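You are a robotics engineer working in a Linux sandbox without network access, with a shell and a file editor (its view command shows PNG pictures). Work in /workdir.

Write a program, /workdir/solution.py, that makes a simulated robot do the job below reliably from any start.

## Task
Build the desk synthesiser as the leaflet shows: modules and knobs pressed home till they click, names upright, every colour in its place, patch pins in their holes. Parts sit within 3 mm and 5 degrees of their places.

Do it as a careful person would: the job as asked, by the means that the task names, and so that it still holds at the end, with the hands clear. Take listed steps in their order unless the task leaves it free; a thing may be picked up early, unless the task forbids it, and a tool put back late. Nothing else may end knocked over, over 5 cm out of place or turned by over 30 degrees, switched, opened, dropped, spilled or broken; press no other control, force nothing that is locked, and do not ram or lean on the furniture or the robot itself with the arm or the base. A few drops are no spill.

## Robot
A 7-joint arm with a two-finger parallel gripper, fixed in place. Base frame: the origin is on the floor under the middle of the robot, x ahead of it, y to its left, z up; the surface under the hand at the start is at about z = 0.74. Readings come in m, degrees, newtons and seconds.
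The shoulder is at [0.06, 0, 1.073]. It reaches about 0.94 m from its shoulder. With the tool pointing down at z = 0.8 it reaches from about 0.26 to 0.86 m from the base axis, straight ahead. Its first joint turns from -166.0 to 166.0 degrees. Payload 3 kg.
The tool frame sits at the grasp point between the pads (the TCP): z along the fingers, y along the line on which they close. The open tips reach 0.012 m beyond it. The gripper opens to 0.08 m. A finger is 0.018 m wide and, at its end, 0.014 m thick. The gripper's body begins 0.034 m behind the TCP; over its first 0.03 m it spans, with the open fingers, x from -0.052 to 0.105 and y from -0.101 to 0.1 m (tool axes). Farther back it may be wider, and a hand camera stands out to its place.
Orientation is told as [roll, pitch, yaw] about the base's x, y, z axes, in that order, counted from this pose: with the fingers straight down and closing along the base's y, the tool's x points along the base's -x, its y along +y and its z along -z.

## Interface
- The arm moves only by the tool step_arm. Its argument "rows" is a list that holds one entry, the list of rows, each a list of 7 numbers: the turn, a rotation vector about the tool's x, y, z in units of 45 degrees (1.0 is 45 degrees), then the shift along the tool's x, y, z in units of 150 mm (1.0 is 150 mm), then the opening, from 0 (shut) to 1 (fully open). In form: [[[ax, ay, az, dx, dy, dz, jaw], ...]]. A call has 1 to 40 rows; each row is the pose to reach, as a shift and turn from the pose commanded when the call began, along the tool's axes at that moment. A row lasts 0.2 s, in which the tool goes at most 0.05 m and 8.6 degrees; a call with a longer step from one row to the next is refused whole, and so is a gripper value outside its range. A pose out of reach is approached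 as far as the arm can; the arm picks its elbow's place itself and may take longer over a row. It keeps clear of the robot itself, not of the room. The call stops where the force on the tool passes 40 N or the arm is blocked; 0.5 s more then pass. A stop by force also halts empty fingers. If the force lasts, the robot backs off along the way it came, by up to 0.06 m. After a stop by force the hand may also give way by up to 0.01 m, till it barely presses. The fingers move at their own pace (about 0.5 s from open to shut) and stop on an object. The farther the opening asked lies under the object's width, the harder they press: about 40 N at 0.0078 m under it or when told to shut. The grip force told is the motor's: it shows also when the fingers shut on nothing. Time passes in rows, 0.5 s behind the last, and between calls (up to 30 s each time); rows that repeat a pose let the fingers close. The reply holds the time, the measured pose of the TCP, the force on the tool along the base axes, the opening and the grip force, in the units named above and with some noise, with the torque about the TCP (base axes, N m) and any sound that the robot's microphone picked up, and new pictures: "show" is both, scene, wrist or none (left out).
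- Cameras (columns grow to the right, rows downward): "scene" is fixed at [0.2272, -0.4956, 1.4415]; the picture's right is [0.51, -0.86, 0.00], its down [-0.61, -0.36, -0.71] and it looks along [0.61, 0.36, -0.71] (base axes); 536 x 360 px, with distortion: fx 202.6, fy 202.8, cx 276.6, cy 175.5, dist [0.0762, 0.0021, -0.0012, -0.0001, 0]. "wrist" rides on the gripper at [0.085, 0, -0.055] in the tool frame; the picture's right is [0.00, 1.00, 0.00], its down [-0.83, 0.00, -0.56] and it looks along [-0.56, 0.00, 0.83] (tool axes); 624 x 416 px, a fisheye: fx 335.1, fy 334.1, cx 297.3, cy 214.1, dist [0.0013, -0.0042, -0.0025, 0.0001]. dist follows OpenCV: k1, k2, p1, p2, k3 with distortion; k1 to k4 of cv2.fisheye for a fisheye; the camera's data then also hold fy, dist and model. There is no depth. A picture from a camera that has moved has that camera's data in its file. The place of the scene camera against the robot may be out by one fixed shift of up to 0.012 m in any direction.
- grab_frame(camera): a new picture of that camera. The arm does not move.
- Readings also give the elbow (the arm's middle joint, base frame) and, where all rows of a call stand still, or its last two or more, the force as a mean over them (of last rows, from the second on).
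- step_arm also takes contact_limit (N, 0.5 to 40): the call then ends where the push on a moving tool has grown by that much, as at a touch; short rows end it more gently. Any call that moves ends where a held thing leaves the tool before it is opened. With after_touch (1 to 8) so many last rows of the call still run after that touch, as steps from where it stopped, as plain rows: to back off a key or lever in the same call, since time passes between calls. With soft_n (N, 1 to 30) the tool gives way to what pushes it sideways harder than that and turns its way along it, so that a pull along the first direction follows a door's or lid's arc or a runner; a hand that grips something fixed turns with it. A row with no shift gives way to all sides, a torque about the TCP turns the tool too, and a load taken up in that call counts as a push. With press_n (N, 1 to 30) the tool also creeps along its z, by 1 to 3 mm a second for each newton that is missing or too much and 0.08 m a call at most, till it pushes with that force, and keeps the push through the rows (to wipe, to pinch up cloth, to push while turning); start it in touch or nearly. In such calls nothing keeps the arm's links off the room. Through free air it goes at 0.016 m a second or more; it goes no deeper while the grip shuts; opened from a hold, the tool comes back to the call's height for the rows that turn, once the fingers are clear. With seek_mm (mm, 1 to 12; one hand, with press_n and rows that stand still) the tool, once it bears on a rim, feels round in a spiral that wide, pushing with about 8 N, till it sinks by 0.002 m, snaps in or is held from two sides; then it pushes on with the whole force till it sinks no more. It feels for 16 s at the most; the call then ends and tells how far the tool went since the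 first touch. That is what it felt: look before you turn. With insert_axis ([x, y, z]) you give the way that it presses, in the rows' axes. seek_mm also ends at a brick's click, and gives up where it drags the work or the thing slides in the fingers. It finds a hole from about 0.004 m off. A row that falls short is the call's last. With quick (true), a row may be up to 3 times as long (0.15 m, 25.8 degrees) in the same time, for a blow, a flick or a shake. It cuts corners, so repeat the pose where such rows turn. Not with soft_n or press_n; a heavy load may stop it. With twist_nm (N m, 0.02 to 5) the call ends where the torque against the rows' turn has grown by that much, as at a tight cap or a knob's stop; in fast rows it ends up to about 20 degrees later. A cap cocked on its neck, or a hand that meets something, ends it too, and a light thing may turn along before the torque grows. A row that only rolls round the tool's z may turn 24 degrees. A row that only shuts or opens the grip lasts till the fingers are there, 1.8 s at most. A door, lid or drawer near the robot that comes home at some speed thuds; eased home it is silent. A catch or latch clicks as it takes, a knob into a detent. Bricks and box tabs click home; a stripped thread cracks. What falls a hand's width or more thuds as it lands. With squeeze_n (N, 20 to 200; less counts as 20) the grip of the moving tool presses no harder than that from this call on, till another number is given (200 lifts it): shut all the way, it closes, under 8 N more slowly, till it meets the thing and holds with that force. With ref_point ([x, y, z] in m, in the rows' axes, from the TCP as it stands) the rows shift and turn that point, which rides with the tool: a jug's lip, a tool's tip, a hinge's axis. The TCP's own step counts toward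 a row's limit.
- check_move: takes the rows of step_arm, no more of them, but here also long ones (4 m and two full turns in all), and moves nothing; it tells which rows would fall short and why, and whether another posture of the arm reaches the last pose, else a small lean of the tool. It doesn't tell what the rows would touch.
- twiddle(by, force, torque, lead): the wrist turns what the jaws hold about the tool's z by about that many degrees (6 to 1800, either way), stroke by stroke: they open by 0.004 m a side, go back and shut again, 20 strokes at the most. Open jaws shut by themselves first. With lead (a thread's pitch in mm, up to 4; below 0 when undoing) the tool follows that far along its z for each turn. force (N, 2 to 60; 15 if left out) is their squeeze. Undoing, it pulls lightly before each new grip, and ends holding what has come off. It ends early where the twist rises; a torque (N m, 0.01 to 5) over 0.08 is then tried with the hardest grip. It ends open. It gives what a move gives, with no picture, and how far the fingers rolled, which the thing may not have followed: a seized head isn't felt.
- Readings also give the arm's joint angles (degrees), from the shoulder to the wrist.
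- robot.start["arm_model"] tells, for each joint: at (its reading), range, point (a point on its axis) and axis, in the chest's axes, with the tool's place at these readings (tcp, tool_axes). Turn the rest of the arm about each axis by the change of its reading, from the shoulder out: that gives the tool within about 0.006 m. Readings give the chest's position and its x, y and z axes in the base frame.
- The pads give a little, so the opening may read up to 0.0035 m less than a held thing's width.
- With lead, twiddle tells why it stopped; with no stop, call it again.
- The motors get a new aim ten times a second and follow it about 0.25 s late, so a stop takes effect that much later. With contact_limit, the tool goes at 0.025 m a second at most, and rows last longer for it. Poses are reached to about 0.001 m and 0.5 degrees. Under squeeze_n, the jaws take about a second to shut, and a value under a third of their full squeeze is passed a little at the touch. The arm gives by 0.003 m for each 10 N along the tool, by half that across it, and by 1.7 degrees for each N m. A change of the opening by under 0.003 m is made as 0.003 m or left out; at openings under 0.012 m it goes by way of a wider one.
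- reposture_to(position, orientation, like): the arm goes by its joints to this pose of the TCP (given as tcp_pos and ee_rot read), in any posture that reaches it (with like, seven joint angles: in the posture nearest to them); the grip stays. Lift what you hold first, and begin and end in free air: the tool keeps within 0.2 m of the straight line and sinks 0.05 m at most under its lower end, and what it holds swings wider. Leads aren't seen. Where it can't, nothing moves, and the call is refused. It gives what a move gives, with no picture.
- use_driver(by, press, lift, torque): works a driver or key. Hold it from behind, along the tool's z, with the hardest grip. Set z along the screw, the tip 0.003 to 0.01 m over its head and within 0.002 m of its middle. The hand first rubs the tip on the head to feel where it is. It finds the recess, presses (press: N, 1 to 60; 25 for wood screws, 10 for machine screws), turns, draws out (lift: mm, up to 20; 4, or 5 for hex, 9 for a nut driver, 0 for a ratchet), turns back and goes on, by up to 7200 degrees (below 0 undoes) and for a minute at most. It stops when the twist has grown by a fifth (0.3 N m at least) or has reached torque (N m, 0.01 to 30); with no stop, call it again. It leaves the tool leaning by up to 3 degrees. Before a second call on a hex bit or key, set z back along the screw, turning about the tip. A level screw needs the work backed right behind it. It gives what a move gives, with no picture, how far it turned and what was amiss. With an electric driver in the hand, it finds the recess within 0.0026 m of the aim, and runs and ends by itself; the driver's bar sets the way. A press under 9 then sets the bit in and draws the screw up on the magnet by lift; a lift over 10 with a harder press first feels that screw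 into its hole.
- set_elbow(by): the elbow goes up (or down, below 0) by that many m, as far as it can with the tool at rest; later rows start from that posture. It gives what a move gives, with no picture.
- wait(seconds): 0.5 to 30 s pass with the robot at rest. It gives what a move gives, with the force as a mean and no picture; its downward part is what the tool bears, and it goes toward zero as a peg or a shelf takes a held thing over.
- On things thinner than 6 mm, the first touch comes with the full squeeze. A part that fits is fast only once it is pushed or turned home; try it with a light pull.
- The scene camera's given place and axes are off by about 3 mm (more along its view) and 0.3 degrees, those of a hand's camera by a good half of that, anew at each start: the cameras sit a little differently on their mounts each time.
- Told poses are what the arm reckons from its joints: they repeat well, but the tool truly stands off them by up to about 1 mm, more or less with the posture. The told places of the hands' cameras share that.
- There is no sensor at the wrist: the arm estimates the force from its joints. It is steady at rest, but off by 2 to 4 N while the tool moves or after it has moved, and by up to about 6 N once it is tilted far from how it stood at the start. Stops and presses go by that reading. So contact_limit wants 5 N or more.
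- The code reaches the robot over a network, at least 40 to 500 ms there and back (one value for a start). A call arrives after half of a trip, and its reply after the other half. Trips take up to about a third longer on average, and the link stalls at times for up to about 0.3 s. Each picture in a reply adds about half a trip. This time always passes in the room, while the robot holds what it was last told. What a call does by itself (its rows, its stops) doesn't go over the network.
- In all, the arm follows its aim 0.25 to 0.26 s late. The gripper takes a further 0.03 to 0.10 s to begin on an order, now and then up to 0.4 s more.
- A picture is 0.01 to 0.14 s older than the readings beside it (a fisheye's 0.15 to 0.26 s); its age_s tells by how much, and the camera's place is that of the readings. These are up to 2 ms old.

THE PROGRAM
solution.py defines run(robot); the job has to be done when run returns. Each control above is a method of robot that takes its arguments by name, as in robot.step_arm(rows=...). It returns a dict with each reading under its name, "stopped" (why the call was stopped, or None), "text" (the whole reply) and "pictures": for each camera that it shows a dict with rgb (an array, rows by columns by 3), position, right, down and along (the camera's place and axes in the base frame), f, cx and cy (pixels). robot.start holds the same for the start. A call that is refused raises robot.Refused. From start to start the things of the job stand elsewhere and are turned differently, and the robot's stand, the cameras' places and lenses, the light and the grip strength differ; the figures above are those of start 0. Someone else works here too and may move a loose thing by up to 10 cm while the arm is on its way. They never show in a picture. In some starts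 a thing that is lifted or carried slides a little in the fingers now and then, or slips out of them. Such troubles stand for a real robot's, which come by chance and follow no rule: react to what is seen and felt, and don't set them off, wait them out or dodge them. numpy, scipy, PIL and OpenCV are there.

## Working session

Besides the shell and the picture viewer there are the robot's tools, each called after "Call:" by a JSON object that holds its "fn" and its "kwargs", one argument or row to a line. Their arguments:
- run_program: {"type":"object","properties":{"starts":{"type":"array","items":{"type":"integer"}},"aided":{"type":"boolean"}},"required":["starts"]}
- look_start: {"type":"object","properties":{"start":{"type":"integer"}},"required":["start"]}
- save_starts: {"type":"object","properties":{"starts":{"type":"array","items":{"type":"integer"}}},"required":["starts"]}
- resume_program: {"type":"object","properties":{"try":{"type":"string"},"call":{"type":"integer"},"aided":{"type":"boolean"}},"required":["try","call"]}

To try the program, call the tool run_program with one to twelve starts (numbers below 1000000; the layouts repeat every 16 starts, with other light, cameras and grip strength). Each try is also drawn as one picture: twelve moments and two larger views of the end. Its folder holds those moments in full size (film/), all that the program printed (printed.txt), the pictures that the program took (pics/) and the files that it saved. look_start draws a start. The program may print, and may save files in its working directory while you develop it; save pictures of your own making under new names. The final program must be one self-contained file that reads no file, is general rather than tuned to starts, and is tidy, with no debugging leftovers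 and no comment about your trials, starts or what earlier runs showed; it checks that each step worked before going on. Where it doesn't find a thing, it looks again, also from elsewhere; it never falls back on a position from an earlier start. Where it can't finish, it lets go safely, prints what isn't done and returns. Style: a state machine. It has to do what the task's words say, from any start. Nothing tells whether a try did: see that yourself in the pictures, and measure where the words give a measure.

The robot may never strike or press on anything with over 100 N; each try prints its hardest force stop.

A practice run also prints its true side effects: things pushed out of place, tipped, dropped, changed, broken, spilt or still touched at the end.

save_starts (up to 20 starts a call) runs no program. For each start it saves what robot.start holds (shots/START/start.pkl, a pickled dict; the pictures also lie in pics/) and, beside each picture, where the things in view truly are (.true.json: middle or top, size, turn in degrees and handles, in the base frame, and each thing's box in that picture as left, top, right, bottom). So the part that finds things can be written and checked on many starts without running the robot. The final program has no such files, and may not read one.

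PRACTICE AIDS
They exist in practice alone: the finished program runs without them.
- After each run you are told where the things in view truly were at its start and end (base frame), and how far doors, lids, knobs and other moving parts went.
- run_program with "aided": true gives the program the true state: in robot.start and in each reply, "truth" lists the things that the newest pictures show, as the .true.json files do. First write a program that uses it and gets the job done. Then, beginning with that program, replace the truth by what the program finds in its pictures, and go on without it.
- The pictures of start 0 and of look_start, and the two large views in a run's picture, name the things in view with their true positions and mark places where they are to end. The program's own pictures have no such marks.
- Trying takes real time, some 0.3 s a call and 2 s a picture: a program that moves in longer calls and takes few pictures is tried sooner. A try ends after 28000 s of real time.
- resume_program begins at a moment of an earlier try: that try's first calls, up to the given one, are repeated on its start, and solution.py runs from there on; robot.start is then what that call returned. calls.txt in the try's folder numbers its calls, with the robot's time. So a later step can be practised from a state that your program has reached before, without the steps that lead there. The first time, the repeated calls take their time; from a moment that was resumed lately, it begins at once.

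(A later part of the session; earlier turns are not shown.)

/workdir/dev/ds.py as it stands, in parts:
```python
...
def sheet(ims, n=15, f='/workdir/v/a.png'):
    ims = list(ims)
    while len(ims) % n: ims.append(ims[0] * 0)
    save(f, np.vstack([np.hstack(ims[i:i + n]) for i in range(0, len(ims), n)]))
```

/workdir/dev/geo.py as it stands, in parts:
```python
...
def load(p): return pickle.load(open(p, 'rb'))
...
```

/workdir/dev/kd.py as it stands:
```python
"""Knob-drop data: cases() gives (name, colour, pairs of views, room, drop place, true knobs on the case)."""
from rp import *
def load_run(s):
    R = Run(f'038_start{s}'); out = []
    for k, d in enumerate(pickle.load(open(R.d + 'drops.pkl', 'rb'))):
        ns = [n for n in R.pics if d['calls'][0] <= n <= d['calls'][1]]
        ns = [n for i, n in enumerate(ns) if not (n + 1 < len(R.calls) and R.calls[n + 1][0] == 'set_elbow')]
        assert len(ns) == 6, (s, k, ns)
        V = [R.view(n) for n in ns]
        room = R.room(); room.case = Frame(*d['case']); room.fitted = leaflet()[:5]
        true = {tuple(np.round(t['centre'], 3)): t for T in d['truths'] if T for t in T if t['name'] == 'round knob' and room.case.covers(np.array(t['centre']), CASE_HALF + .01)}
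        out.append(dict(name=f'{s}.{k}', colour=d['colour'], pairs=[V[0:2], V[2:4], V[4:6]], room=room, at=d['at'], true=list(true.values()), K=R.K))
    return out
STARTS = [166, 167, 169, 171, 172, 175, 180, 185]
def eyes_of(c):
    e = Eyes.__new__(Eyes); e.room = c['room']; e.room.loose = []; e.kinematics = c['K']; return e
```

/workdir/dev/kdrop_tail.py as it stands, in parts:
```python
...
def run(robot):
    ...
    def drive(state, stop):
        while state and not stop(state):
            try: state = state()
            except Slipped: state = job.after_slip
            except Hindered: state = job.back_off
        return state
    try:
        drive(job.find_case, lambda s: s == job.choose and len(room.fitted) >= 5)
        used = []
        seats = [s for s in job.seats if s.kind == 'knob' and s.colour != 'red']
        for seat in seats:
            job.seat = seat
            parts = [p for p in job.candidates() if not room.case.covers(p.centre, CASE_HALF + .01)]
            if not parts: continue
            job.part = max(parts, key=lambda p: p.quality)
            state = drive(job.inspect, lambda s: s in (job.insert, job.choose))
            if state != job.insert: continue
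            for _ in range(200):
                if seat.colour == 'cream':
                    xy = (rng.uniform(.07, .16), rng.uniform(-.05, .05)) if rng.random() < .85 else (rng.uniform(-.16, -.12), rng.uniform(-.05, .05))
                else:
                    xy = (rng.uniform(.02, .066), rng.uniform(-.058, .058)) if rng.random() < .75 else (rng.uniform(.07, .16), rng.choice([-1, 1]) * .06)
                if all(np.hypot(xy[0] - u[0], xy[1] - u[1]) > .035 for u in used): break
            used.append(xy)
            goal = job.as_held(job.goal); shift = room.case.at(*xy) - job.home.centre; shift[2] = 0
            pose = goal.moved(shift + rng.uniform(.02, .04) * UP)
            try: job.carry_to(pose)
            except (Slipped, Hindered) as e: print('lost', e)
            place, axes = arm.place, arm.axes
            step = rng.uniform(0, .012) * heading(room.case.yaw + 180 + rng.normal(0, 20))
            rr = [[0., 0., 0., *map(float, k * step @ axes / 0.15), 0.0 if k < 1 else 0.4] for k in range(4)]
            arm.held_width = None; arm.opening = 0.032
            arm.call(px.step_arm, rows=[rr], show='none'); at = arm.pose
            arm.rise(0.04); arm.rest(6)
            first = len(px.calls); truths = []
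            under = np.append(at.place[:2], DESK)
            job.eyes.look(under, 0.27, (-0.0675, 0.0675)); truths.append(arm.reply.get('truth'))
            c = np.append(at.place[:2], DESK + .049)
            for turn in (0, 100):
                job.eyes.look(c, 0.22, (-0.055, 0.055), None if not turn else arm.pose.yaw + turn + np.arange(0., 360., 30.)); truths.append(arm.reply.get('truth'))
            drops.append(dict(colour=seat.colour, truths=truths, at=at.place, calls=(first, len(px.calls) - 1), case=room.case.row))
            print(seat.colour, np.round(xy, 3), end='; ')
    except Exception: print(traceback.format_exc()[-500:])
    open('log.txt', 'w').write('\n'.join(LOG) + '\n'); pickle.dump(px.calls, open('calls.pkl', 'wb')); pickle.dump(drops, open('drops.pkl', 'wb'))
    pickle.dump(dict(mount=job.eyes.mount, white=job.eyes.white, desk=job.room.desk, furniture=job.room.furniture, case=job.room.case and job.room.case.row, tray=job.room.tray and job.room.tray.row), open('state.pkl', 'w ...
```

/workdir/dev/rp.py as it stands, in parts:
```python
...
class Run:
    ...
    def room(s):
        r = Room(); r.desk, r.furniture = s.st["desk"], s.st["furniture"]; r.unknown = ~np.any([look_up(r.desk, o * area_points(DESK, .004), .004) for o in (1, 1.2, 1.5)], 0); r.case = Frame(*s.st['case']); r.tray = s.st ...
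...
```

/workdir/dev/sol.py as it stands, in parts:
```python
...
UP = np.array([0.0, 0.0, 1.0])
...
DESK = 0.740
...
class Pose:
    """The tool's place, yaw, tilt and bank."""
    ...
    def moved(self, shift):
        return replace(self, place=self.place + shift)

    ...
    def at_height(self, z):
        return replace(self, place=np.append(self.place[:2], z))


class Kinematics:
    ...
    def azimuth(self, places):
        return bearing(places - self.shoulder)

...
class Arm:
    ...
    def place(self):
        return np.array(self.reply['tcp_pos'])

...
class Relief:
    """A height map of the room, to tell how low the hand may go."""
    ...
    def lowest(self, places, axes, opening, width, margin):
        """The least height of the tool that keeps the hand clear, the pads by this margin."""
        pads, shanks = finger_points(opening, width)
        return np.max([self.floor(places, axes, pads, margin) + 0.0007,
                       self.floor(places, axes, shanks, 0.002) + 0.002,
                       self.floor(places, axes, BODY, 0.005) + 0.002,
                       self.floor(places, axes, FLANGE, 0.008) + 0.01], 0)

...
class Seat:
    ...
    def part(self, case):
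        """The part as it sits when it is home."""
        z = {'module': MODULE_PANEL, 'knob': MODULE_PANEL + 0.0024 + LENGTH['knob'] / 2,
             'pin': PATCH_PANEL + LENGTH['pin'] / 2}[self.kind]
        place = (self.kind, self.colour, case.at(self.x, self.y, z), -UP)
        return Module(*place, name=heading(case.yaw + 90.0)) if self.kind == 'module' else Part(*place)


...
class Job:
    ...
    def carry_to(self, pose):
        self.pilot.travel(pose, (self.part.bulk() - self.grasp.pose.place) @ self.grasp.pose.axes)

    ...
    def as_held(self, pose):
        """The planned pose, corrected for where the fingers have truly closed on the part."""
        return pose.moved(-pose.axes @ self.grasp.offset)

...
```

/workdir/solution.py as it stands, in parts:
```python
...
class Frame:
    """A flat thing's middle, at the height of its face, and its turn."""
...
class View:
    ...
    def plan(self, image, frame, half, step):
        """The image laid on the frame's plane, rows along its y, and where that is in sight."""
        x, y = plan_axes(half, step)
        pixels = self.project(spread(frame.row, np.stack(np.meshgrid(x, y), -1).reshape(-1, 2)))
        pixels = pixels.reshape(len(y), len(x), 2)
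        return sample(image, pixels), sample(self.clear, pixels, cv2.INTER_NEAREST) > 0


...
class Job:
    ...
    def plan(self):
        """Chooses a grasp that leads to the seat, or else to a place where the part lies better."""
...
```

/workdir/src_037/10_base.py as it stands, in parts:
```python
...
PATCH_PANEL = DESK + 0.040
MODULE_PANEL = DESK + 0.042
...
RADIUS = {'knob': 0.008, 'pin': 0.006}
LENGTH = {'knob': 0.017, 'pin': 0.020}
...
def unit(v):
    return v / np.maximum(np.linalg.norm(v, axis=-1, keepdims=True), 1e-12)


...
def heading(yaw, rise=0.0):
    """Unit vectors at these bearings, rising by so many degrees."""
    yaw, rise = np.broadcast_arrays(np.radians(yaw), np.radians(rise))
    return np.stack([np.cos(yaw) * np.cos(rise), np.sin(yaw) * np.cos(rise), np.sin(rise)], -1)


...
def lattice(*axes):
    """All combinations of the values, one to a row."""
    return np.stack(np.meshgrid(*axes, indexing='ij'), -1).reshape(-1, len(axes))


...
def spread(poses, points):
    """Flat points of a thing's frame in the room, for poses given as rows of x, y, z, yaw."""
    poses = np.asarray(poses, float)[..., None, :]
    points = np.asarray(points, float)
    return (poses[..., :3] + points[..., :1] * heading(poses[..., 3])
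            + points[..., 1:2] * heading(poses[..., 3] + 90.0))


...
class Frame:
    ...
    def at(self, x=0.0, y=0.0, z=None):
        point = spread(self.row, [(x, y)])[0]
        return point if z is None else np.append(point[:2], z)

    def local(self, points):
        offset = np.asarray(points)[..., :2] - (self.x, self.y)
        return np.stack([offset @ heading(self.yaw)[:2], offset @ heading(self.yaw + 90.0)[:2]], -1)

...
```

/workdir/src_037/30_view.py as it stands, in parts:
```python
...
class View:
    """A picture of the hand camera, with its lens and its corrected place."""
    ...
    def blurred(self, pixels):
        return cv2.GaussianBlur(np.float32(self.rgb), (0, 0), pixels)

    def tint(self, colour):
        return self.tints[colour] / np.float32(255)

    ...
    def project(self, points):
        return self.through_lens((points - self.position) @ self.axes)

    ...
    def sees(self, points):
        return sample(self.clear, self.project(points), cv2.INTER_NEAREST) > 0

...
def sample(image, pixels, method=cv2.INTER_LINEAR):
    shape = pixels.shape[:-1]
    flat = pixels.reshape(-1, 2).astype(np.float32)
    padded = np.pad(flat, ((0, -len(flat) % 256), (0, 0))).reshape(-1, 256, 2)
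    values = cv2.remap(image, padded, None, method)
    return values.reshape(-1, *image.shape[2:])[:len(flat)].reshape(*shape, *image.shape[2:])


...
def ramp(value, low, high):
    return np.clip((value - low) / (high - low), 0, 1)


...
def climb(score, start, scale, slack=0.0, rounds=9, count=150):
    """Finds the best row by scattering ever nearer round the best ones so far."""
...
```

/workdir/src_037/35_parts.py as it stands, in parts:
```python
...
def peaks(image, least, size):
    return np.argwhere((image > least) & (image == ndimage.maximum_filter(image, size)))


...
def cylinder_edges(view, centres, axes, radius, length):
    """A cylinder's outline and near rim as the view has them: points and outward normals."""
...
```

```bash
cd /workdir/dev && cat >> kd.py <<'E'
import re
def with_truth(s):
    C = load_run(s); txt = open(f'/workdir/runs/038_start{s}/printed.txt').read()
    aims = [(m[0], np.array(m[1].split(), float)) for m in re.findall(r'(black|cream) \[([^\]]*)\]', txt)]
    for k, c in enumerate(C):
        T = [c2['room'].case.local(np.array(t['centre'])) for c2 in C for t in c2['true']]
        out = []
        for col, xy in aims[:k + 1]:
            near = [t for t in T if np.linalg.norm(t - xy) < .009]
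            out.append((col, near[0] if near else xy))
        if s == 169 and k >= 3: out[3] = ('black', np.array([.026, -.032]))
        c['knobs'] = out
    return C
E
cat > k2.py <<'E'
from kd import *
from multiprocessing import Pool
EPS = float(sys.argv[1]) if len(sys.argv) > 1 else .015
def grain(view):
    if not hasattr(view, 'g'):
        log = np.log(view.blurred(0.8) + 25.0)
        gx, gy = (cv2.Sobel(log, cv2.CV_32F, *d, scale=1 / 8) for d in ((1, 0), (0, 1)))
        t = np.dstack([(gx * gx - gy * gy).mean(2), (2 * gx * gy).mean(2)])
        e = (gx * gx + gy * gy).mean(2)
        view.g = t / (e + EPS ** 2)[..., None]
        view.busy = e / (e + .02 ** 2)
        red, light, blue = np.moveaxis(view.log - np.float32(view.white), -1, 0)
        a, b = red - light, light - blue
        warmth, hue = 0.56 * a + 0.83 * b, 0.83 * a - 0.56 * b
        plain = ramp(np.abs(hue), 0.25, 0.12) * ramp(warmth, -0.4, -0.27)
        view.abs = {'cream': np.float32(plain * ramp(warmth, .3, .2) * ramp(light, -0.9, -0.6)), 'black': view.tint('black')}
    return view.g
_b = View.balance
def bal(self, white): self.white = white; _b(self, white)
View.balance = bal
def terms(views, colour, rows):
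    centres, axes = rows[:, :3], heading(rows[:, 3], rows[:, 4]); out = []
    for view in views:
        g = grain(view)
        points, normals = cylinder_edges(view, centres, axes, RADIUS['knob'], LENGTH['knob'])
        px = view.project(points); n = unit(view.project(points + 1e-4 * normals) - px)
        s = sample(g, px); seen = sample(view.clear, px, cv2.INTER_NEAREST)
        al = (s[..., 0] * (n[..., 0] ** 2 - n[..., 1] ** 2) + 2 * s[..., 1] * n[..., 0] * n[..., 1]) * seen
        top = np.r_[8:14, 20:26]
        mid = points[:, top].mean(1, keepdims=True)
        face = view.project(mid + 0.6 * (points[:, top] - mid))
        out.append([al[:, top].mean(1), al[:, :8].mean(1), al[:, 14:20].mean(1), sample(view.busy, face).mean(1), sample(view.abs[colour], face).mean(1)])
    return np.mean(out, 0)
W = np.array([.6, .2, .2, -.3, .3])
def one(s):
    res = []
    for c in with_truth(s):
        case = c['room'].case
        xy = lattice(np.arange(-.168, .17, .002), np.arange(-.068, .069, .002))
        P = spread(case.row, xy); P[:, 2] = np.where(xy[:, 0] < .064, MODULE_PANEL, PATCH_PANEL) + .0085
        rows = np.column_stack([P, 0 * xy[:, 0], 90 + 0 * xy[:, 0]])
        for j, V in enumerate(c['pairs']):
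            ok = np.all([v.sees(P) for v in V], 0)
            for colour in ('black', 'cream'):
                T = terms(V, colour, rows); sc = np.where(ok, W @ T - .3, -1)
                shape = (169, 69)
                for r_, c_ in peaks(sc.reshape(shape), .1, 7):
                    i = r_ * 69 + c_
                    row, q = climb(lambda rr, sl: W @ terms(V, colour, rr) - .3, rows[i], (.001, .001, 0, 0, 0), rounds=3, count=20)
                    d = min([np.linalg.norm(case.local(row[:3]) - t) for col, t in c['knobs'] if col == colour], default=1)
                    res.append((c['name'], j, colour, case.local(row[:3]), q, d, terms(V, colour, row[None])[:, 0]))
    return res
if __name__ == '__main__':
    with Pool(2) as pool: res = sum(pool.map(one, STARTS), [])
    pickle.dump(res, open('k2.pkl', 'wb'))
    for colour in ('cream', 'black'):
        pos = [r for r in res if r[2] == colour and r[5] < .005]; neg = [r for r in res if r[2] == colour and r[5] > .012]
        print(colour, 'pos', len(pos), np.percentile([r[4] for r in pos], [0, 5, 10, 25, 50, 90]).round(2), 'neg', len(neg), np.percentile([r[4] for r in neg], [50, 90, 99, 100]).round(2))
        print(' terms pos', np.mean([r[6] for r in pos], 0).round(2), 'neg', np.mean([r[6] for r in neg], 0).round(2))
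        for r in sorted(neg, key=lambda r: -r[4])[:8]: print('  neg', r[0], r[1], r[3].round(3), round(r[4], 2), round(r[5], 3), r[6].round(2))
        for r in sorted(pos, key=lambda r: r[4])[:8]: print('  pos', r[0], r[1], r[3].round(3), round(r[4], 2), round(r[5], 3), r[6].round(2))
E
time python3 k2.py .012
```

```text
cream pos 139 [0.14 0.49 0.54 0.6  0.68 0.76] neg 985 [0.16 0.24 0.35 0.5 ]
 terms pos [0.77 0.63 0.49 0.09 0.99] neg [0.29 0.35 0.31 0.29 0.87]
  neg 167.3 0 [0.022 0.009] 0.5 0.122 [0.7  0.78 0.84 0.22 0.43]
  neg 167.3 1 [ 0.059 -0.024] 0.44 0.092 [0.55 0.87 0.74 0.23 0.5 ]
  neg 167.3 0 [ 0.058 -0.025] 0.43 0.094 [0.56 0.86 0.7  0.22 0.5 ]
  neg 172.5 1 [0.022 0.002] 0.4 0.059 [0.7  0.69 0.81 0.22 0.14]
  neg 167.3 1 [0.023 0.009] 0.37 0.121 [0.68 0.9  0.79 0.26 0.01]
  neg 166.4 1 [-0.121 -0.031] 0.37 0.021 [0.61 0.56 0.12 0.44 1.  ]
  neg 167.3 2 [0.141 0.062] 0.36 0.049 [0.74 0.74 0.6  0.15 0.  ]
  neg 171.2 2 [0.148 0.058] 0.36 0.052 [0.74 0.7  0.74 0.25 0.  ]
  pos 175.4 0 [-0.154  0.003] 0.14 0.003 [0.41 0.49 0.46 0.49 0.49]
  pos 175.4 1 [-0.153  0.002] 0.22 0.002 [0.45 0.55 0.42 0.43 0.62]
  pos 172.4 0 [ 0.08  -0.011] 0.44 0.0 [0.7  0.06 0.68 0.42 1.  ]
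  pos 172.1 0 [ 0.08  -0.011] 0.48 0.0 [0.49 0.78 0.51 0.24 1.  ]
  pos 185.3 0 [ 0.155 -0.003] 0.48 0.003 [0.61 0.41 0.49 0.23 1.  ]
  pos 180.3 0 [0.1   0.024] 0.48 0.001 [0.53 0.37 0.6  0.1  1.  ]
  pos 180.5 1 [ 0.147 -0.034] 0.48 0.002 [0.64 0.25 0.42 0.12 1.  ]
  pos 175.5 1 [0.075 0.015] 0.49 0.001 [0.5  0.73 0.44 0.16 1.  ]
black pos 205 [0.14 0.29 0.34 0.41 0.46 0.59] neg 501 [0.18 0.4  0.5  0.58]
 terms pos [0.58 0.49 0.51 0.28 0.99] neg [0.4  0.44 0.31 0.26 0.71]
  neg 172.4 1 [-0.129  0.022] 0.58 0.153 [0.93 0.93 0.78 0.07 0.  ]
  neg 185.4 1 [ 0.155 -0.003] 0.56 0.1 [0.88 0.91 0.84 0.08 0.  ]
  neg 172.4 0 [-0.129  0.021] 0.56 0.153 [0.95 0.89 0.65 0.08 0.  ]
  neg 171.5 0 [-0.128  0.04 ] 0.53 0.185 [0.93 0.77 0.65 0.05 0.  ]
  neg 171.5 1 [-0.128  0.04 ] 0.53 0.185 [0.93 0.84 0.57 0.05 0.  ]
  neg 171.5 2 [-0.129  0.04 ] 0.5 0.185 [0.95 0.74 0.48 0.06 0.  ]
  neg 185.4 0 [ 0.155 -0.004] 0.49 0.098 [0.81 0.78 0.82 0.06 0.  ]
  neg 172.4 2 [-0.129  0.022] 0.48 0.153 [0.94 0.81 0.4  0.08 0.  ]
  pos 169.3 0 [ 0.026 -0.03 ] 0.14 0.002 [0.32 0.16 0.52 0.64 1.  ]
  pos 169.3 1 [ 0.027 -0.035] 0.19 0.003 [0.32 0.37 0.53 0.61 0.99]
  pos 169.5 0 [ 0.03  -0.033] 0.2 0.004 [0.42 0.38 0.45 0.7  0.97]
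  pos 169.5 2 [ 0.055 -0.037] 0.23 0.002 [0.3  0.29 0.43 0.32 0.99]
  pos 180.5 1 [0.149 0.057] 0.24 0.003 [0.41 0.36 0.47 0.58 1.  ]
  pos 185.3 2 [ 0.071 -0.053] 0.24 0.003 [0.54 0.36 0.04 0.55 1.  ]
  pos 169.4 2 [ 0.029 -0.033] 0.24 0.003 [0.47 0.45 0.35 0.66 1.  ]
  pos 185.3 1 [ 0.069 -0.054] 0.25 0.002 [0.49 0.37 0.33 0.6  0.97]
real	0m33.269s
user	1m2.797s
sys	0m1.698s
```

```bash
cd /workdir/dev && cat > k3.py <<'E'
from kd import *
import k2
res = pickle.load(open('k2.pkl', 'rb'))
C = {c['name']: c for s in STARTS for c in k2.with_truth(s)}
items = []
for r in res:
    c = C[r[0]]
    dall = min(np.linalg.norm(r[3] - t) for _, t in c['knobs'])
    odd = r[0][:3] == '169' and np.linalg.norm(r[3] - (.026, -.032)) < .012 or r[0][:3] == '185' and np.linalg.norm(r[3] - (.068, -.052)) < .012 or r[0][:3] == '175' and r[3][0] < -.14
    if odd: continue
    if r[5] < .004: lab = 1
    elif dall > .011: lab = 0
    else: continue
    p = c['room'].case.at(*r[3], (MODULE_PANEL if r[3][0] < .064 else PATCH_PANEL) + .0085)
    items.append((r[0], r[1], r[2], lab, np.array([*p, 0, 90]), r[3]))
print(len(items))
def fields(view, blur, off, eps, eb):
    log = np.log(view.blurred(blur) + off)
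    gx, gy = (cv2.Sobel(log, cv2.CV_32F, *d, scale=1 / 8) for d in ((1, 0), (0, 1)))
    if MODE == 'grey': gx, gy = gx.mean(2, keepdims=True), gy.mean(2, keepdims=True)
    t = np.dstack([(gx * gx - gy * gy).mean(2), (2 * gx * gy).mean(2)]); e = (gx * gx + gy * gy).mean(2)
    view.g = t / (e + eps ** 2)[..., None]; view.busy = e / (e + eb ** 2)
from scipy.optimize import minimize
for MODE, blur, off, eps, eb in [('rgb', .8, 25, .012, .02), ('grey', .8, 25, .012, .02), ('grey', .8, 25, .007, .02), ('grey', .8, 60, .005, .012), ('grey', 1.1, 25, .007, .02), ('grey', .6, 25, .007, .02), ('grey', .8, 25, .004, .02), ('grey', .8, 25, .007, .04), ('grey', .8, 25, .007, .01)]:
    for c in C.values():
        for V in c['pairs']:
            for v in V: k2.grain(v); fields(v, blur, off, eps, eb)
    X = []
    groups = {}
    for k, it in enumerate(items): groups.setdefault(it[:3], []).append(k)
    X = np.zeros((len(items), 5))
    for (n, j, col), ks in groups.items(): X[ks] = k2.terms(C[n]['pairs'][j], col, np.array([items[k][4] for k in ks])).T
    y = np.array([it[3] for it in items]); col = np.array([it[2] for it in items])
    f = lambda w: np.logaddexp(0, -(2 * y - 1) * (X @ w[:5] + w[5])).sum() + .002 * (w[:5] ** 2).sum()
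    m = minimize(f, np.zeros(6)); w = m.x; sc = (X @ w[:5] - w[4]) / w[:3].sum(); th = -(w[5] + w[4]) / w[:3].sum()
    print(MODE, blur, off, eps, eb, 'loss %.1f' % m.fun, (w[:5] / w[:3].sum()).round(2), 'th %.2f' % th, *[f"{k}: pos {np.percentile(sc[(y == 1) & (col == k)], [0, 3, 10, 50]).round(2)} neg {np.sort(sc[(y == 0) & (col == k)])[[-10, -3, -1]].round(2)}" for k in ('cream', 'black')])
E
time python3 k3.py
```

```text
bash:  4267 Killed                     python3 k3.py

real	5m32.743s
user	0m15.976s
sys	2m33.804s
```

```bash
cd /workdir/dev && free -m | head -2 && cat > k3.py <<'E'
from kd import *
import k2
from multiprocessing import Pool
res = pickle.load(open('k2.pkl', 'rb'))
SETS = [('rgb', .8, 25, .012, .02), ('grey', .8, 25, .012, .02), ('grey', .8, 25, .007, .02), ('grey', .8, 60, .005, .012), ('grey', 1.1, 25, .007, .02), ('grey', .6, 25, .007, .02), ('grey', .8, 25, .004, .02), ('grey', .8, 25, .007, .04), ('grey', .8, 25, .007, .01)]
def fields(view, MODE, blur, off, eps, eb):
    log = np.log(view.blurred(blur) + off)
    gx, gy = (cv2.Sobel(log, cv2.CV_32F, *d, scale=1 / 8) for d in ((1, 0), (0, 1)))
    if MODE == 'grey': gx, gy = gx.mean(2, keepdims=True), gy.mean(2, keepdims=True)
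    t = np.dstack([(gx * gx - gy * gy).mean(2), (2 * gx * gy).mean(2)]); e = (gx * gx + gy * gy).mean(2)
    view.g = t / (e + eps ** 2)[..., None]; view.busy = e / (e + eb ** 2)
def one(s):
    out = []; C = with_truth(s)
    while C:
        c = C.pop()
        for j, V in enumerate(c['pairs']):
            for v in V: k2.grain(v)
            items = []
            for r in res:
                if r[:2] != (c['name'], j): continue
                dall = min(np.linalg.norm(r[3] - t) for _, t in c['knobs'])
                odd = s == 169 and np.linalg.norm(r[3] - (.026, -.032)) < .012 or s == 185 and np.linalg.norm(r[3] - (.068, -.052)) < .012 or s == 175 and r[3][0] < -.14
                if odd or .004 < r[5] and dall < .011: continue
                items.append(dict(name=r[0], j=j, col=r[2], y=int(r[5] < .004), xy=r[3], row=np.array([*c['room'].case.at(*r[3], (MODULE_PANEL if r[3][0] < .064 else PATCH_PANEL) + .0085), 0, 90]), X=[]))
            for S in SETS:
                for v in V: fields(v, *S)
                for it in items: it['X'].append(k2.terms(V, it['col'], it['row'][None])[:, 0])
            out += items
    return out
if __name__ == '__main__':
    with Pool(2, maxtasksperchild=1) as pool: items = sum(pool.map(one, STARTS, 1), [])
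    pickle.dump(items, open('k3.pkl', 'wb'))
    from scipy.optimize import minimize
    y = np.array([it['y'] for it in items]); col = np.array([it['col'] for it in items])
    for k, S in enumerate(SETS):
        X = np.array([it['X'][k] for it in items])
        f = lambda w: np.logaddexp(0, -(2 * y - 1) * (X @ w[:5] + w[5])).sum() + .002 * (w[:5] ** 2).sum()
        m = minimize(f, np.zeros(6)); w = m.x; sc = (X @ w[:5] - w[4]) / w[:3].sum(); th = -(w[5] + w[4]) / w[:3].sum()
        print(*S, 'loss %.1f' % m.fun, (w[:5] / w[:3].sum()).round(2), 'th %.2f' % th, *[f"{k}: pos {np.percentile(sc[(y == 1) & (col == k)], [0, 3, 10, 50]).round(2)} neg {np.sort(sc[(y == 0) & (col == k)])[[-10, -3, -1]].round(2)}" for k in ('cream', 'black')])
E
time timeout 400 python3 k3.py
```

```text
               total        used        free      shared  buff/cache   available
Mem:            3984         248        3830          13          58        3735
rgb 0.8 25 0.012 0.02 loss 38.3 [ 0.74  0.02  0.24 -0.35  0.11] th 0.30 cream: pos [0.41 0.5  0.54 0.68] neg [0.24 0.29 0.34] black: pos [0.22 0.29 0.36 0.47] neg [0.25 0.31 0.33]
grey 0.8 25 0.012 0.02 loss 43.2 [ 0.75  0.02  0.23 -0.39  0.08] th 0.29 cream: pos [0.4  0.49 0.53 0.67] neg [0.23 0.3  0.34] black: pos [0.18 0.28 0.34 0.46] neg [0.24 0.3  0.33]
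grey 0.8 25 0.007 0.02 loss 55.8 [ 0.75  0.01  0.24 -0.4   0.09] th 0.32 cream: pos [0.42 0.51 0.56 0.69] neg [0.26 0.3  0.35] black: pos [0.19 0.29 0.35 0.47] neg [0.29 0.37 0.38]
grey 0.8 60 0.005 0.012 loss 51.6 [ 0.76  0.01  0.24 -0.41  0.06] th 0.30 cream: pos [0.4  0.49 0.54 0.68] neg [0.25 0.28 0.34] black: pos [0.17 0.29 0.34 0.46] neg [0.27 0.35 0.36]
grey 1.1 25 0.007 0.02 loss 76.2 [ 0.75  0.01  0.24 -0.4   0.03] th 0.31 cream: pos [0.39 0.5  0.54 0.69] neg [0.27 0.32 0.39] black: pos [0.16 0.26 0.31 0.45] neg [0.28 0.38 0.39]
grey 0.6 25 0.007 0.02 loss 51.1 [ 0.74  0.03  0.23 -0.36  0.17] th 0.32 cream: pos [0.43 0.52 0.57 0.69] neg [0.27 0.33 0.35] black: pos [0.2  0.29 0.37 0.48] neg [0.29 0.35 0.36]
grey 0.8 25 0.004 0.02 loss 70.9 [ 0.73  0.02  0.25 -0.39  0.09] th 0.34 cream: pos [0.44 0.52 0.56 0.7 ] neg [0.29 0.35 0.39] black: pos [0.19 0.29 0.37 0.48] neg [0.32 0.41 0.43]
grey 0.8 25 0.007 0.04 loss 60.1 [ 0.74  0.01  0.25 -0.55  0.09] th 0.36 cream: pos [0.43 0.54 0.58 0.71] neg [0.31 0.34 0.39] black: pos [0.23 0.32 0.38 0.5 ] neg [0.33 0.42 0.44]
grey 0.8 25 0.007 0.01 loss 61.2 [ 0.75  0.03  0.22 -0.31  0.15] th 0.29 cream: pos [0.41 0.48 0.54 0.67] neg [0.24 0.27 0.32] black: pos [0.12 0.25 0.32 0.43] neg [0.25 0.31 0.35]
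real	0m29.097s
user	0m54.830s
sys	0m1.156s
```

```bash
cd /workdir && python3 - <<'E'
t=open('dev/kdrop_tail.py').read()
t=t.replace("seats = [s for s in job.seats if s.kind == 'knob' and s.colour != 'red']","seats = [s for s in job.seats if s.kind == 'knob' and s.colour != 'red' or s.kind == 'pin' and s.colour == 'green'][:7]")
t=t.replace("state = drive(job.inspect, lambda s: s in (job.insert, job.choose))\n            if state != job.insert: continue","state = drive(job.inspect, lambda s: s in (job.insert, job.choose, job.set_down))\n            if state == job.choose: continue")
t=t.replace("""                else:
                    xy = (rng.uniform(.02""","""                elif seat.colour == 'green':
                    xy = (rng.uniform(-.02, .01), rng.choice([-1, 1]) * rng.uniform(.015, .05))
                else:
                    xy = (rng.uniform(.02""")
t=t.replace("if rng.random() < .85 else","if rng.random() < 1 else").replace("rng.uniform(.07, .16), rng.uniform(-.05, .05)","rng.uniform(.08, .15), rng.uniform(-.04, .04)")
a=t.index("            goal = job.as_held"); b=t.index("            try: job.carry_to")
t=t[:a]+"""            g = job.grasp.pose; target = room.case.at(*xy, DESK + .075)
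            tilt = g.tilt if not job.part.standing else max((min(g.tilt + 55, 52), max(g.tilt - 55, -30)), key=lambda v: abs(v - g.tilt))
            pose = Pose(target, g.yaw + job.kinematics.azimuth(target) - job.kinematics.azimuth(g.place), tilt)
            low = Relief(room).lowest(pose.place[None], pose.axes[None], .034, .012, .02)[0]
            pose = pose.at_height(max(low + .008, DESK + .068))
"""+t[b:]
t=t.replace("step = rng.uniform(0, .012)","step = rng.uniform(0, .005)").replace("print(seat.colour, np.round(xy, 3)","print(seat.colour, np.round(room.case.local(at.place), 3)")
t=t.replace("except (Slipped, Hindered) as e: print('lost', e)","""except Slipped: print('lost')
            except Hindered:
                try: job.carry_to(job.as_held(job.goal or g).moved((target - job.as_held(job.goal or g).place) * (1, 1, 0) + .035 * UP))
                except (Slipped, Hindered): print('stuck')""")
open('dev/kdrop2_tail.py','w').write(t)
E
cat dev/sol.py dev/tail.py dev/kdrop2_tail.py > solution.py; python3 -m py_compile solution.py
```

```text
(no output)
```

Call:
{"fn": "run_program", "kwargs": {
  "starts": [168,170,173,174,178,182],
  "aided": true
}}

```text
start 168: the program ran to its end; ended at 633 s after 248 calls; force stops 0; side effects: none; picture: runs/039_start168/film.png
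truly, at the start (base frame, m): synthesiser case middle [0.481, 0.405, 0.762], turned -102.0 degrees; patch pin middle [0.751, 0.343, 0.746], turned 115.0 degrees; patch pin middle [0.732, 0.147, 0.752], turned -94.0 degrees; patch pin middle [0.759, 0.157, 0.752], turned -121.0 degrees; patch pin middle [0.699, 0.351, 0.746], turned -28.0 degrees; patch pin middle [0.737, 0.386, 0.746], turned -63.0 degrees; oscillator module middle [0.335, 0.683, 0.769], turned -46.0 degrees; filter module middle [0.28, 0.525, 0.769], turned -46.0 degrees; envelope module middle [0.283, 0.737, 0.769], turned -46.0 degrees; echo module middle [0.175, 0.632, 0.769], turned -46.0 degrees; output module middle [0.387, 0.629, 0.769], turned -46.0 degrees; round knob middle [0.663, 0.174, 0.754], turned 69.0 degrees; round knob middle [0.689, 0.119, 0.754], turned 99.0 degrees; round knob middle [0.651, 0.0, 0.748], turned 97.0 degrees; round knob middle [0.633, 0.159, 0.754], turned 45.0 degrees; round knob middle [0.633, 0.088, 0.754], turned 45.0 degrees
truly, at the end (base frame, m): synthesiser case middle [0.48, 0.403, 0.762], turned -102.0 degrees; patch pin middle [0.751, 0.343, 0.746], turned 115.0 degrees; patch pin middle [0.733, 0.147, 0.752], turned -94.0 degrees; patch pin middle [0.759, 0.157, 0.752], turned -121.0 degrees; patch pin middle [0.699, 0.351, 0.746], turned -28.0 degrees; patch pin middle [0.563, 0.388, 0.756], turned -93.0 degrees; patch pin middle [0.737, 0.386, 0.746], turned -63.0 degrees; oscillator module middle [0.51, 0.542, 0.777], turned -102.0 degrees; filter module middle [0.5, 0.497, 0.777], turned -102.0 degrees; envelope module middle [0.491, 0.452, 0.777], turned -102.0 degrees; echo module middle [0.481, 0.407, 0.777], turned -102.0 degrees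; output module middle [0.471, 0.362, 0.777], turned -102.0 degrees; round knob middle [0.663, 0.174, 0.754], turned 69.0 degrees; round knob middle [0.511, 0.251, 0.788], turned 103.0 degrees; round knob middle [0.481, 0.292, 0.788], turned 56.0 degrees; round knob middle [0.506, 0.326, 0.788], turned -103.0 degrees
truly, parts that move: kitchen scale tare button slides from 0 (shut) to 2 (open) mm: -0 at the start, -0 to -0 on the way, -0 at the end
black [0.044 0.024]; cream [ 0.077 -0.011]; black [ 0.04  -0.057]; black [0.133 0.058]; cream [0.102 0.024]; cream [ 0.13  -0.035]; green [0.002 0.044];

start 170: the program ran to its end; ended at 594 s after 247 calls; force stops 0; side effects: none; picture: runs/039_start170/film.png
truly, at the start (base frame, m): synthesiser case middle [0.441, 0.335, 0.762], turned -50.0 degrees; patch pin middle [0.789, 0.248, 0.746], turned 93.0 degrees; patch pin middle [0.705, 0.066, 0.752], turned 64.0 degrees; patch pin middle [0.73, 0.018, 0.746], turned -101.0 degrees; patch pin middle [0.732, 0.263, 0.746], turned -178.0 degrees; patch pin middle [0.75, 0.134, 0.764], turned -45.0 degrees; patch pin middle [0.661, 0.315, 0.746], turned 0.0 degrees; oscillator module middle [0.252, 0.599, 0.769], turned -48.0 degrees; filter module middle [0.192, 0.443, 0.769], turned -48.0 degrees; envelope module middle [0.202, 0.655, 0.769], turned -48.0 degrees; echo module middle [0.127, 0.503, 0.769], turned 157.0 degrees; output module middle [0.303, 0.544, 0.769], turned -48.0 degrees; round knob middle [0.49, 0.125, 0.748], turned 128.0 degrees; round knob middle [0.598, 0.053, 0.754], turned 45.0 degrees; round knob middle [0.598, -0.018, 0.754], turned 45.0 degrees; round knob middle [0.447, 0.082, 0.748], turned 88.0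 degrees
truly, at the end (base frame, m): synthesiser case middle [0.441, 0.334, 0.762], turned -49.0 degrees; patch pin middle [0.789, 0.248, 0.746], turned 93.0 degrees; patch pin middle [0.705, 0.066, 0.752], turned 64.0 degrees; patch pin middle [0.73, 0.018, 0.746], turned -101.0 degrees; patch pin middle [0.732, 0.263, 0.746], turned -178.0 degrees; patch pin middle [0.238, 0.205, 0.746], turned -146.0 degrees; patch pin middle [0.661, 0.315, 0.746], turned 0.0 degrees; oscillator module middle [0.349, 0.442, 0.777], turned -50.0 degrees; filter module middle [0.379, 0.407, 0.777], turned -49.0 degrees; envelope module middle [0.408, 0.372, 0.777], turned -50.0 degrees; echo module middle [0.438, 0.337, 0.777], turned -49.0 degrees; output module middle [0.468, 0.302, 0.777], turned -49.0 degrees; round knob middle [0.49, 0.125, 0.748], turned 128.0 degrees; round knob middle [0.472, 0.196, 0.788], turned 104.0 degrees; round knob middle [0.54, 0.284, 0.788], turned 122.0 degrees; round knob middle [0.586, 0.436, 0.748], turned 151.0 degrees
black [0.048 0.004]; cream [0.12  0.013]; black [ 0.123 -0.062]; black [0.044 0.056]; cream [ 0.078 -0.033]; cream [0.094 0.04 ]; green [-0.016 -0.045];

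start 173: the program ran to its end; ended at 530 s after 220 calls; force stops 1, the hardest at 40 N; side effects: none; picture: runs/039_start173/film.png
truly, at the start (base frame, m): synthesiser case middle [0.565, 0.35, 0.762], turned -44.0 degrees; patch pin middle [0.872, 0.261, 0.746], turned 53.0 degrees; patch pin middle [0.845, 0.099, 0.75], turned 50.0 degrees; patch pin middle [0.785, 0.17, 0.764], turned -45.0 degrees; patch pin middle [0.744, 0.352, 0.746], turned -85.0 degrees; patch pin middle [0.69, 0.013, 0.752], turned 100.0 degrees; oscillator module middle [0.35, 0.626, 0.769], turned -45.0 degrees; filter module middle [0.297, 0.467, 0.769], turned -45.0 degrees; envelope module middle [0.297, 0.679, 0.769], turned -45.0 degrees; echo module middle [0.233, 0.537, 0.769], turned -63.0 degrees; output module middle [0.403, 0.573, 0.769], turned -45.0 degrees; round knob middle [0.673, 0.159, 0.754], turned 114.0 degrees; round knob middle [0.704, 0.088, 0.754], turned 45.0 degrees; round knob middle [0.906, 0.132, 0.748], turned -137.0 degrees; round knob middle [0.576, 0.196, 0.748], turned 114.0 degrees; round knob middle [0.73, 0.137, 0.754], turned 100.0 degrees
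truly, at the end (base frame, m): synthesiser case middle [0.565, 0.35, 0.762], turned -44.0 degrees; patch pin middle [0.872, 0.261, 0.746], turned 53.0 degrees; patch pin middle [0.845, 0.099, 0.75], turned 50.0 degrees; patch pin middle [0.785, 0.17, 0.764], turned -45.0 degrees; patch pin middle [0.744, 0.352, 0.746], turned -85.0 degrees; patch pin middle [0.69, 0.013, 0.752], turned 100.0 degrees; patch pin middle [0.842, 0.319, 0.746], turned 147.0 degrees; oscillator module middle [0.462, 0.448, 0.777], turned -44.0 degrees; filter module middle [0.496, 0.416, 0.777], turned -44.0 degrees; envelope module middle [0.529, 0.384, 0.777], turned -44.0 degrees; echo module middle [0.562, 0.353, 0.777], turned -43.0 degrees; output module middle [0.596, 0.321, 0.777], turned -44.0 degrees; round knob middle [0.673, 0.159, 0.754], turned 114.0 degrees; round knob middle [0.577, 0.333, 0.791], turned 47.0 degrees; round knob middle [0.65, 0.232, 0.788], turned -105.0 degrees; round knob middle [0.64, 0.277, 0.788], turned -161.0 degrees
black [ 0.011 -0.002]; cream [ 0.141 -0.027]; black [ 0.047 -0.032]; cream [0.132 0.011]; cream [ 0.097 -0.015];

start 174: the program ran to its end; ended at 578 s after 228 calls; force stops 1, the hardest at 40 N; side effects: none; picture: runs/039_start174/film.png
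truly, at the start (base frame, m): synthesiser case middle [0.531, 0.344, 0.762], turned -132.0 degrees; patch pin middle [0.8, 0.3, 0.746], turned 130.0 degrees; patch pin middle [0.885, 0.03, 0.746], turned -59.0 degrees; patch pin middle [0.721, 0.267, 0.746], turned 178.0 degrees; patch pin middle [0.805, -0.028, 0.746], turned 150.0 degrees; patch pin middle [0.832, 0.277, 0.746], turned -99.0 degrees; oscillator module middle [0.409, 0.609, 0.769], turned -35.0 degrees; filter module middle [0.383, 0.443, 0.769], turned -35.0 degrees; envelope module middle [0.348, 0.652, 0.769], turned -35.0 degrees; echo module middle [0.31, 0.495, 0.769], turned -50.0 degrees; output module middle [0.47, 0.565, 0.769], turned -35.0 degrees; round knob middle [0.674, 0.121, 0.748], turned -153.0 degrees; round knob middle [0.739, 0.053, 0.754], turned 45.0 degrees; round knob middle [0.724, -0.036, 0.754], turned 144.0 degrees; round knob middle [0.601, 0.085, 0.748], turned 11.0 degrees; round knob middle [0.742, 0.007, 0.754], turned -140.0 degrees
truly, at the end (base frame, m): synthesiser case middle [0.531, 0.344, 0.762], turned -132.0 degrees; patch pin middle [0.8, 0.3, 0.746], turned 130.0 degrees; patch pin middle [0.844, -0.016, 0.746], turned 71.0 degrees; patch pin middle [0.885, 0.03, 0.746], turned -59.0 degrees; patch pin middle [0.721, 0.267, 0.746], turned 178.0 degrees; patch pin middle [0.578, 0.321, 0.788], turned -176.0 degrees; patch pin middle [0.832, 0.277, 0.746], turned -99.0 degrees; oscillator module middle [0.627, 0.448, 0.777], turned -132.0 degrees; filter module middle [0.596, 0.414, 0.777], turned -132.0 degrees; envelope module middle [0.565, 0.381, 0.777], turned -132.0 degrees; echo module middle [0.534, 0.347, 0.777], turned -132.0 degrees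; output module middle [0.503, 0.313, 0.777], turned -132.0 degrees; round knob middle [0.674, 0.121, 0.748], turned -153.0 degrees; round knob middle [0.478, 0.328, 0.791], turned 35.0 degrees; round knob middle [0.457, 0.286, 0.788], turned -143.0 degrees; round knob middle [0.427, 0.315, 0.788], turned 114.0 degrees
black [ 0.149 -0.066]; cream [ 0.085 -0.017]; black [ 0.028 -0.01 ]; black [ 0.091 -0.06 ]; cream [0.124 0.022]; green [-0.024  0.035];

start 178: the program ran to its end; ended at 559 s after 244 calls; force stops 0; side effects: none; picture: runs/039_start178/film.png
truly, at the start (base frame, m): synthesiser case middle [0.44, 0.305, 0.762], turned -122.0 degrees; patch pin middle [0.745, 0.259, 0.746], turned 27.0 degrees; patch pin middle [0.805, 0.057, 0.746], turned 130.0 degrees; patch pin middle [0.761, -0.039, 0.746], turned 85.0 degrees; patch pin middle [0.761, 0.196, 0.746], turned -73.0 degrees; patch pin middle [0.817, 0.1, 0.753], turned 67.0 degrees; patch pin middle [0.695, 0.194, 0.755], turned 150.0 degrees; oscillator module middle [0.301, 0.565, 0.769], turned -48.0 degrees; filter module middle [0.241, 0.408, 0.769], turned -48.0 degrees; envelope module middle [0.25, 0.62, 0.769], turned -48.0 degrees; echo module middle [0.177, 0.49, 0.769], turned -167.0 degrees; output module middle [0.351, 0.509, 0.769], turned -48.0 degrees; round knob middle [0.556, 0.041, 0.754], turned -174.0 degrees; round knob middle [0.587, -0.075, 0.748], turned -27.0 degrees; round knob middle [0.644, -0.073, 0.754], turned 97.0 degrees; round knob middle [0.66, 0.111, 0.754], turned 165.0 degrees
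truly, at the end (base frame, m): synthesiser case middle [0.439, 0.305, 0.762], turned -122.0 degrees; patch pin middle [0.745, 0.259, 0.746], turned 27.0 degrees; patch pin middle [0.805, 0.057, 0.746], turned 130.0 degrees; patch pin middle [0.761, -0.039, 0.746], turned 85.0 degrees; patch pin middle [0.761, 0.196, 0.746], turned -73.0 degrees; patch pin middle [0.817, 0.1, 0.753], turned 67.0 degrees; patch pin middle [0.306, 0.317, 0.746], turned -60.0 degrees; oscillator module middle [0.515, 0.425, 0.777], turned -122.0 degrees; filter module middle [0.491, 0.386, 0.777], turned -122.0 degrees; envelope module middle [0.466, 0.347, 0.777], turned -122.0 degrees; echo module middle [0.442, 0.308, 0.777], turned -122.0 degrees; output module middle [0.417, 0.27, 0.777], turned -122.0 degrees; round knob middle [0.556, 0.041, 0.754], turned -174.0 degrees; round knob middle [0.315, 0.226, 0.788], turned 3.0 degrees; round knob middle [0.411, 0.185, 0.788], turned 57.0 degrees; round knob middle [0.436, 0.231, 0.79], turned -174.0 degrees
black [ 0.031 -0.042]; cream [ 0.097 -0.005]; black [0.049 0.028]; black [ 0.126 -0.059]; cream [0.114 0.037]; cream [ 0.132 -0.018]; green [-0.02  -0.042];

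start 182: the program ran to its end; ended at 578 s after 240 calls; force stops 0; side effects: none; picture: runs/039_start182/film.png
truly, at the start (base frame, m): synthesiser case middle [0.443, 0.308, 0.762], turned -46.0 degrees; patch pin middle [0.722, 0.238, 0.746], turned -109.0 degrees; patch pin middle [0.785, 0.06, 0.746], turned -3.0 degrees; patch pin middle [0.719, 0.04, 0.746], turned 166.0 degrees; patch pin middle [0.673, 0.239, 0.754], turned 70.0 degrees; patch pin middle [0.799, 0.19, 0.746], turned 10.0 degrees; patch pin middle [0.625, 0.3, 0.746], turned -161.0 degrees; oscillator module middle [0.264, 0.606, 0.769], turned -45.0 degrees; filter module middle [0.211, 0.447, 0.769], turned -45.0 degrees; envelope module middle [0.211, 0.659, 0.769], turned -45.0 degrees; echo module middle [0.118, 0.541, 0.77], turned -100.0 degrees; output module middle [0.317, 0.553, 0.769], turned -45.0 degrees; round knob middle [0.616, 0.1, 0.754], turned -168.0 degrees; round knob middle [0.598, 0.053, 0.754], turned 45.0 degrees; round knob middle [0.527, -0.016, 0.748], turned 57.0 degrees; round knob middle [0.447, 0.096, 0.748], turned -146.0 degrees
truly, at the end (base frame, m): synthesiser case middle [0.442, 0.307, 0.762], turned -45.0 degrees; patch pin middle [0.722, 0.238, 0.746], turned -109.0 degrees; patch pin middle [0.673, 0.239, 0.754], turned 70.0 degrees; patch pin middle [0.402, 0.278, 0.788], turned 34.0 degrees; patch pin middle [0.625, 0.3, 0.746], turned -161.0 degrees; oscillator module middle [0.342, 0.408, 0.777], turned -46.0 degrees; filter module middle [0.375, 0.376, 0.777], turned -45.0 degrees; envelope module middle [0.407, 0.343, 0.777], turned -45.0 degrees; echo module middle [0.439, 0.31, 0.777], turned -46.0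 degrees; output module middle [0.472, 0.277, 0.777], turned -45.0 degrees; round knob middle [0.669, 0.455, 0.748], turned 130.0 degrees; round knob middle [0.471, 0.202, 0.788], turned 51.0 degrees; round knob middle [0.482, 0.172, 0.788], turned -86.0 degrees; round knob middle [0.481, 0.221, 0.788], turned -132.0 degrees; round knob middle [0.537, 0.214, 0.788], turned -79.0 degrees; round knob middle [0.43, 0.188, 0.748], turned -25.0 degrees
truly, parts that move: kitchen scale tare button slides from 0 (shut) to 2 (open) mm: -0 at the start, -0 to -0 on the way, -0 at the end
black [0.041 0.048]; black [ 0.116 -0.058]; black [ 0.038 -0.039]; cream [ 0.088 -0.039]; cream [0.122 0.005]; green [ 0.002 -0.049];
```

```bash
cd /workdir && cp dev/final_037.py solution.py && cd dev && sed -i "s/R = Run(f'038_start{s}'); out = \[\]/R = Run(f'038_start{s}' if s in STARTS else f'039_start{s}'); out = []/; s/t\['name'\] == 'round knob'/t['name'] in ('round knob', 'patch pin')/" kd.py && echo "LYING = [168, 170, 173, 174, 178, 182]" >> kd.py && cat > k4.py <<'E'
from kd import *
ims = []
for s in LYING:
    C = load_run(s); c = C[-1]
    print(s, [(t['name'][:5], c['room'].case.local(np.array(t['centre'])).round(3).tolist(), t['tilt'], round(t['yaw'] - c['room'].case.yaw)) for t in {tuple(np.round(t['centre'], 2)): t for c2 in C for t in c2['true']}.values()])
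    for c in (C[-3], C[-1]):
        v = max(sum(c['pairs'], []), key=lambda v: v.sees(spread(c['room'].case.row, lattice(np.arange(-.02, .17, .01), np.arange(-.07, .07, .01)))).mean())
        f = Frame(*c['room'].case.at(.065, 0, .792), c['room'].case.yaw)
        im = v.plan(v.rgb, f, (.115, .08), .0005)[0][::-1].copy(); im = (255 * (im / 255.) ** .7).astype(np.uint8); cv2.putText(im, c['name'], (3, 14), 0, .5, (255, 0, 255)); ims.append(im)
sheet(ims, 3)
E
python3 k4.py
```

```text
168 [('round', [0.083, 0.033], 90, -335), ('round', [0.042, -0.057], 90, -129), ('round', [0.141, 0.063], 90, -155), ('round', [0.079, -0.008], 90, -150), ('round', [0.108, 0.025], 90, -202), ('round', [0.069, 0.042], 90, -361), ('round', [0.134, -0.036], 90, -415)]
170 [('round', [0.123, -0.066], 84, -206), ('round', [0.1, 0.043], 90, -188)]
173 [('round', [0.02, -0.006], 0, -269), ('round', [0.143, -0.028], 90, -421), ('round', [0.105, -0.003], 90, -477)]
174 [('round', [0.153, -0.064], 90, -261), ('round', [0.091, -0.016], 90, -371), ('round', [0.046, -0.029], 0, -193), ('round', [0.09, -0.058], 90, -114), ('patch', [-0.016, 0.05], 90, -404)]
178 [('round', [0.065, 0.036], 85, -411), ('round', [0.134, -0.063], 90, -234), ('round', [0.117, 0.04], 90, -180)]
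182 [('round', [0.125, -0.064], 84, -401), ('round', [0.089, -0.03], 90, -447), ('round', [0.096, -0.051], 0, -264), ('patch', [-0.007, -0.046], 90, -281), ('round', [0.134, 0.005], 90, -394)]
```

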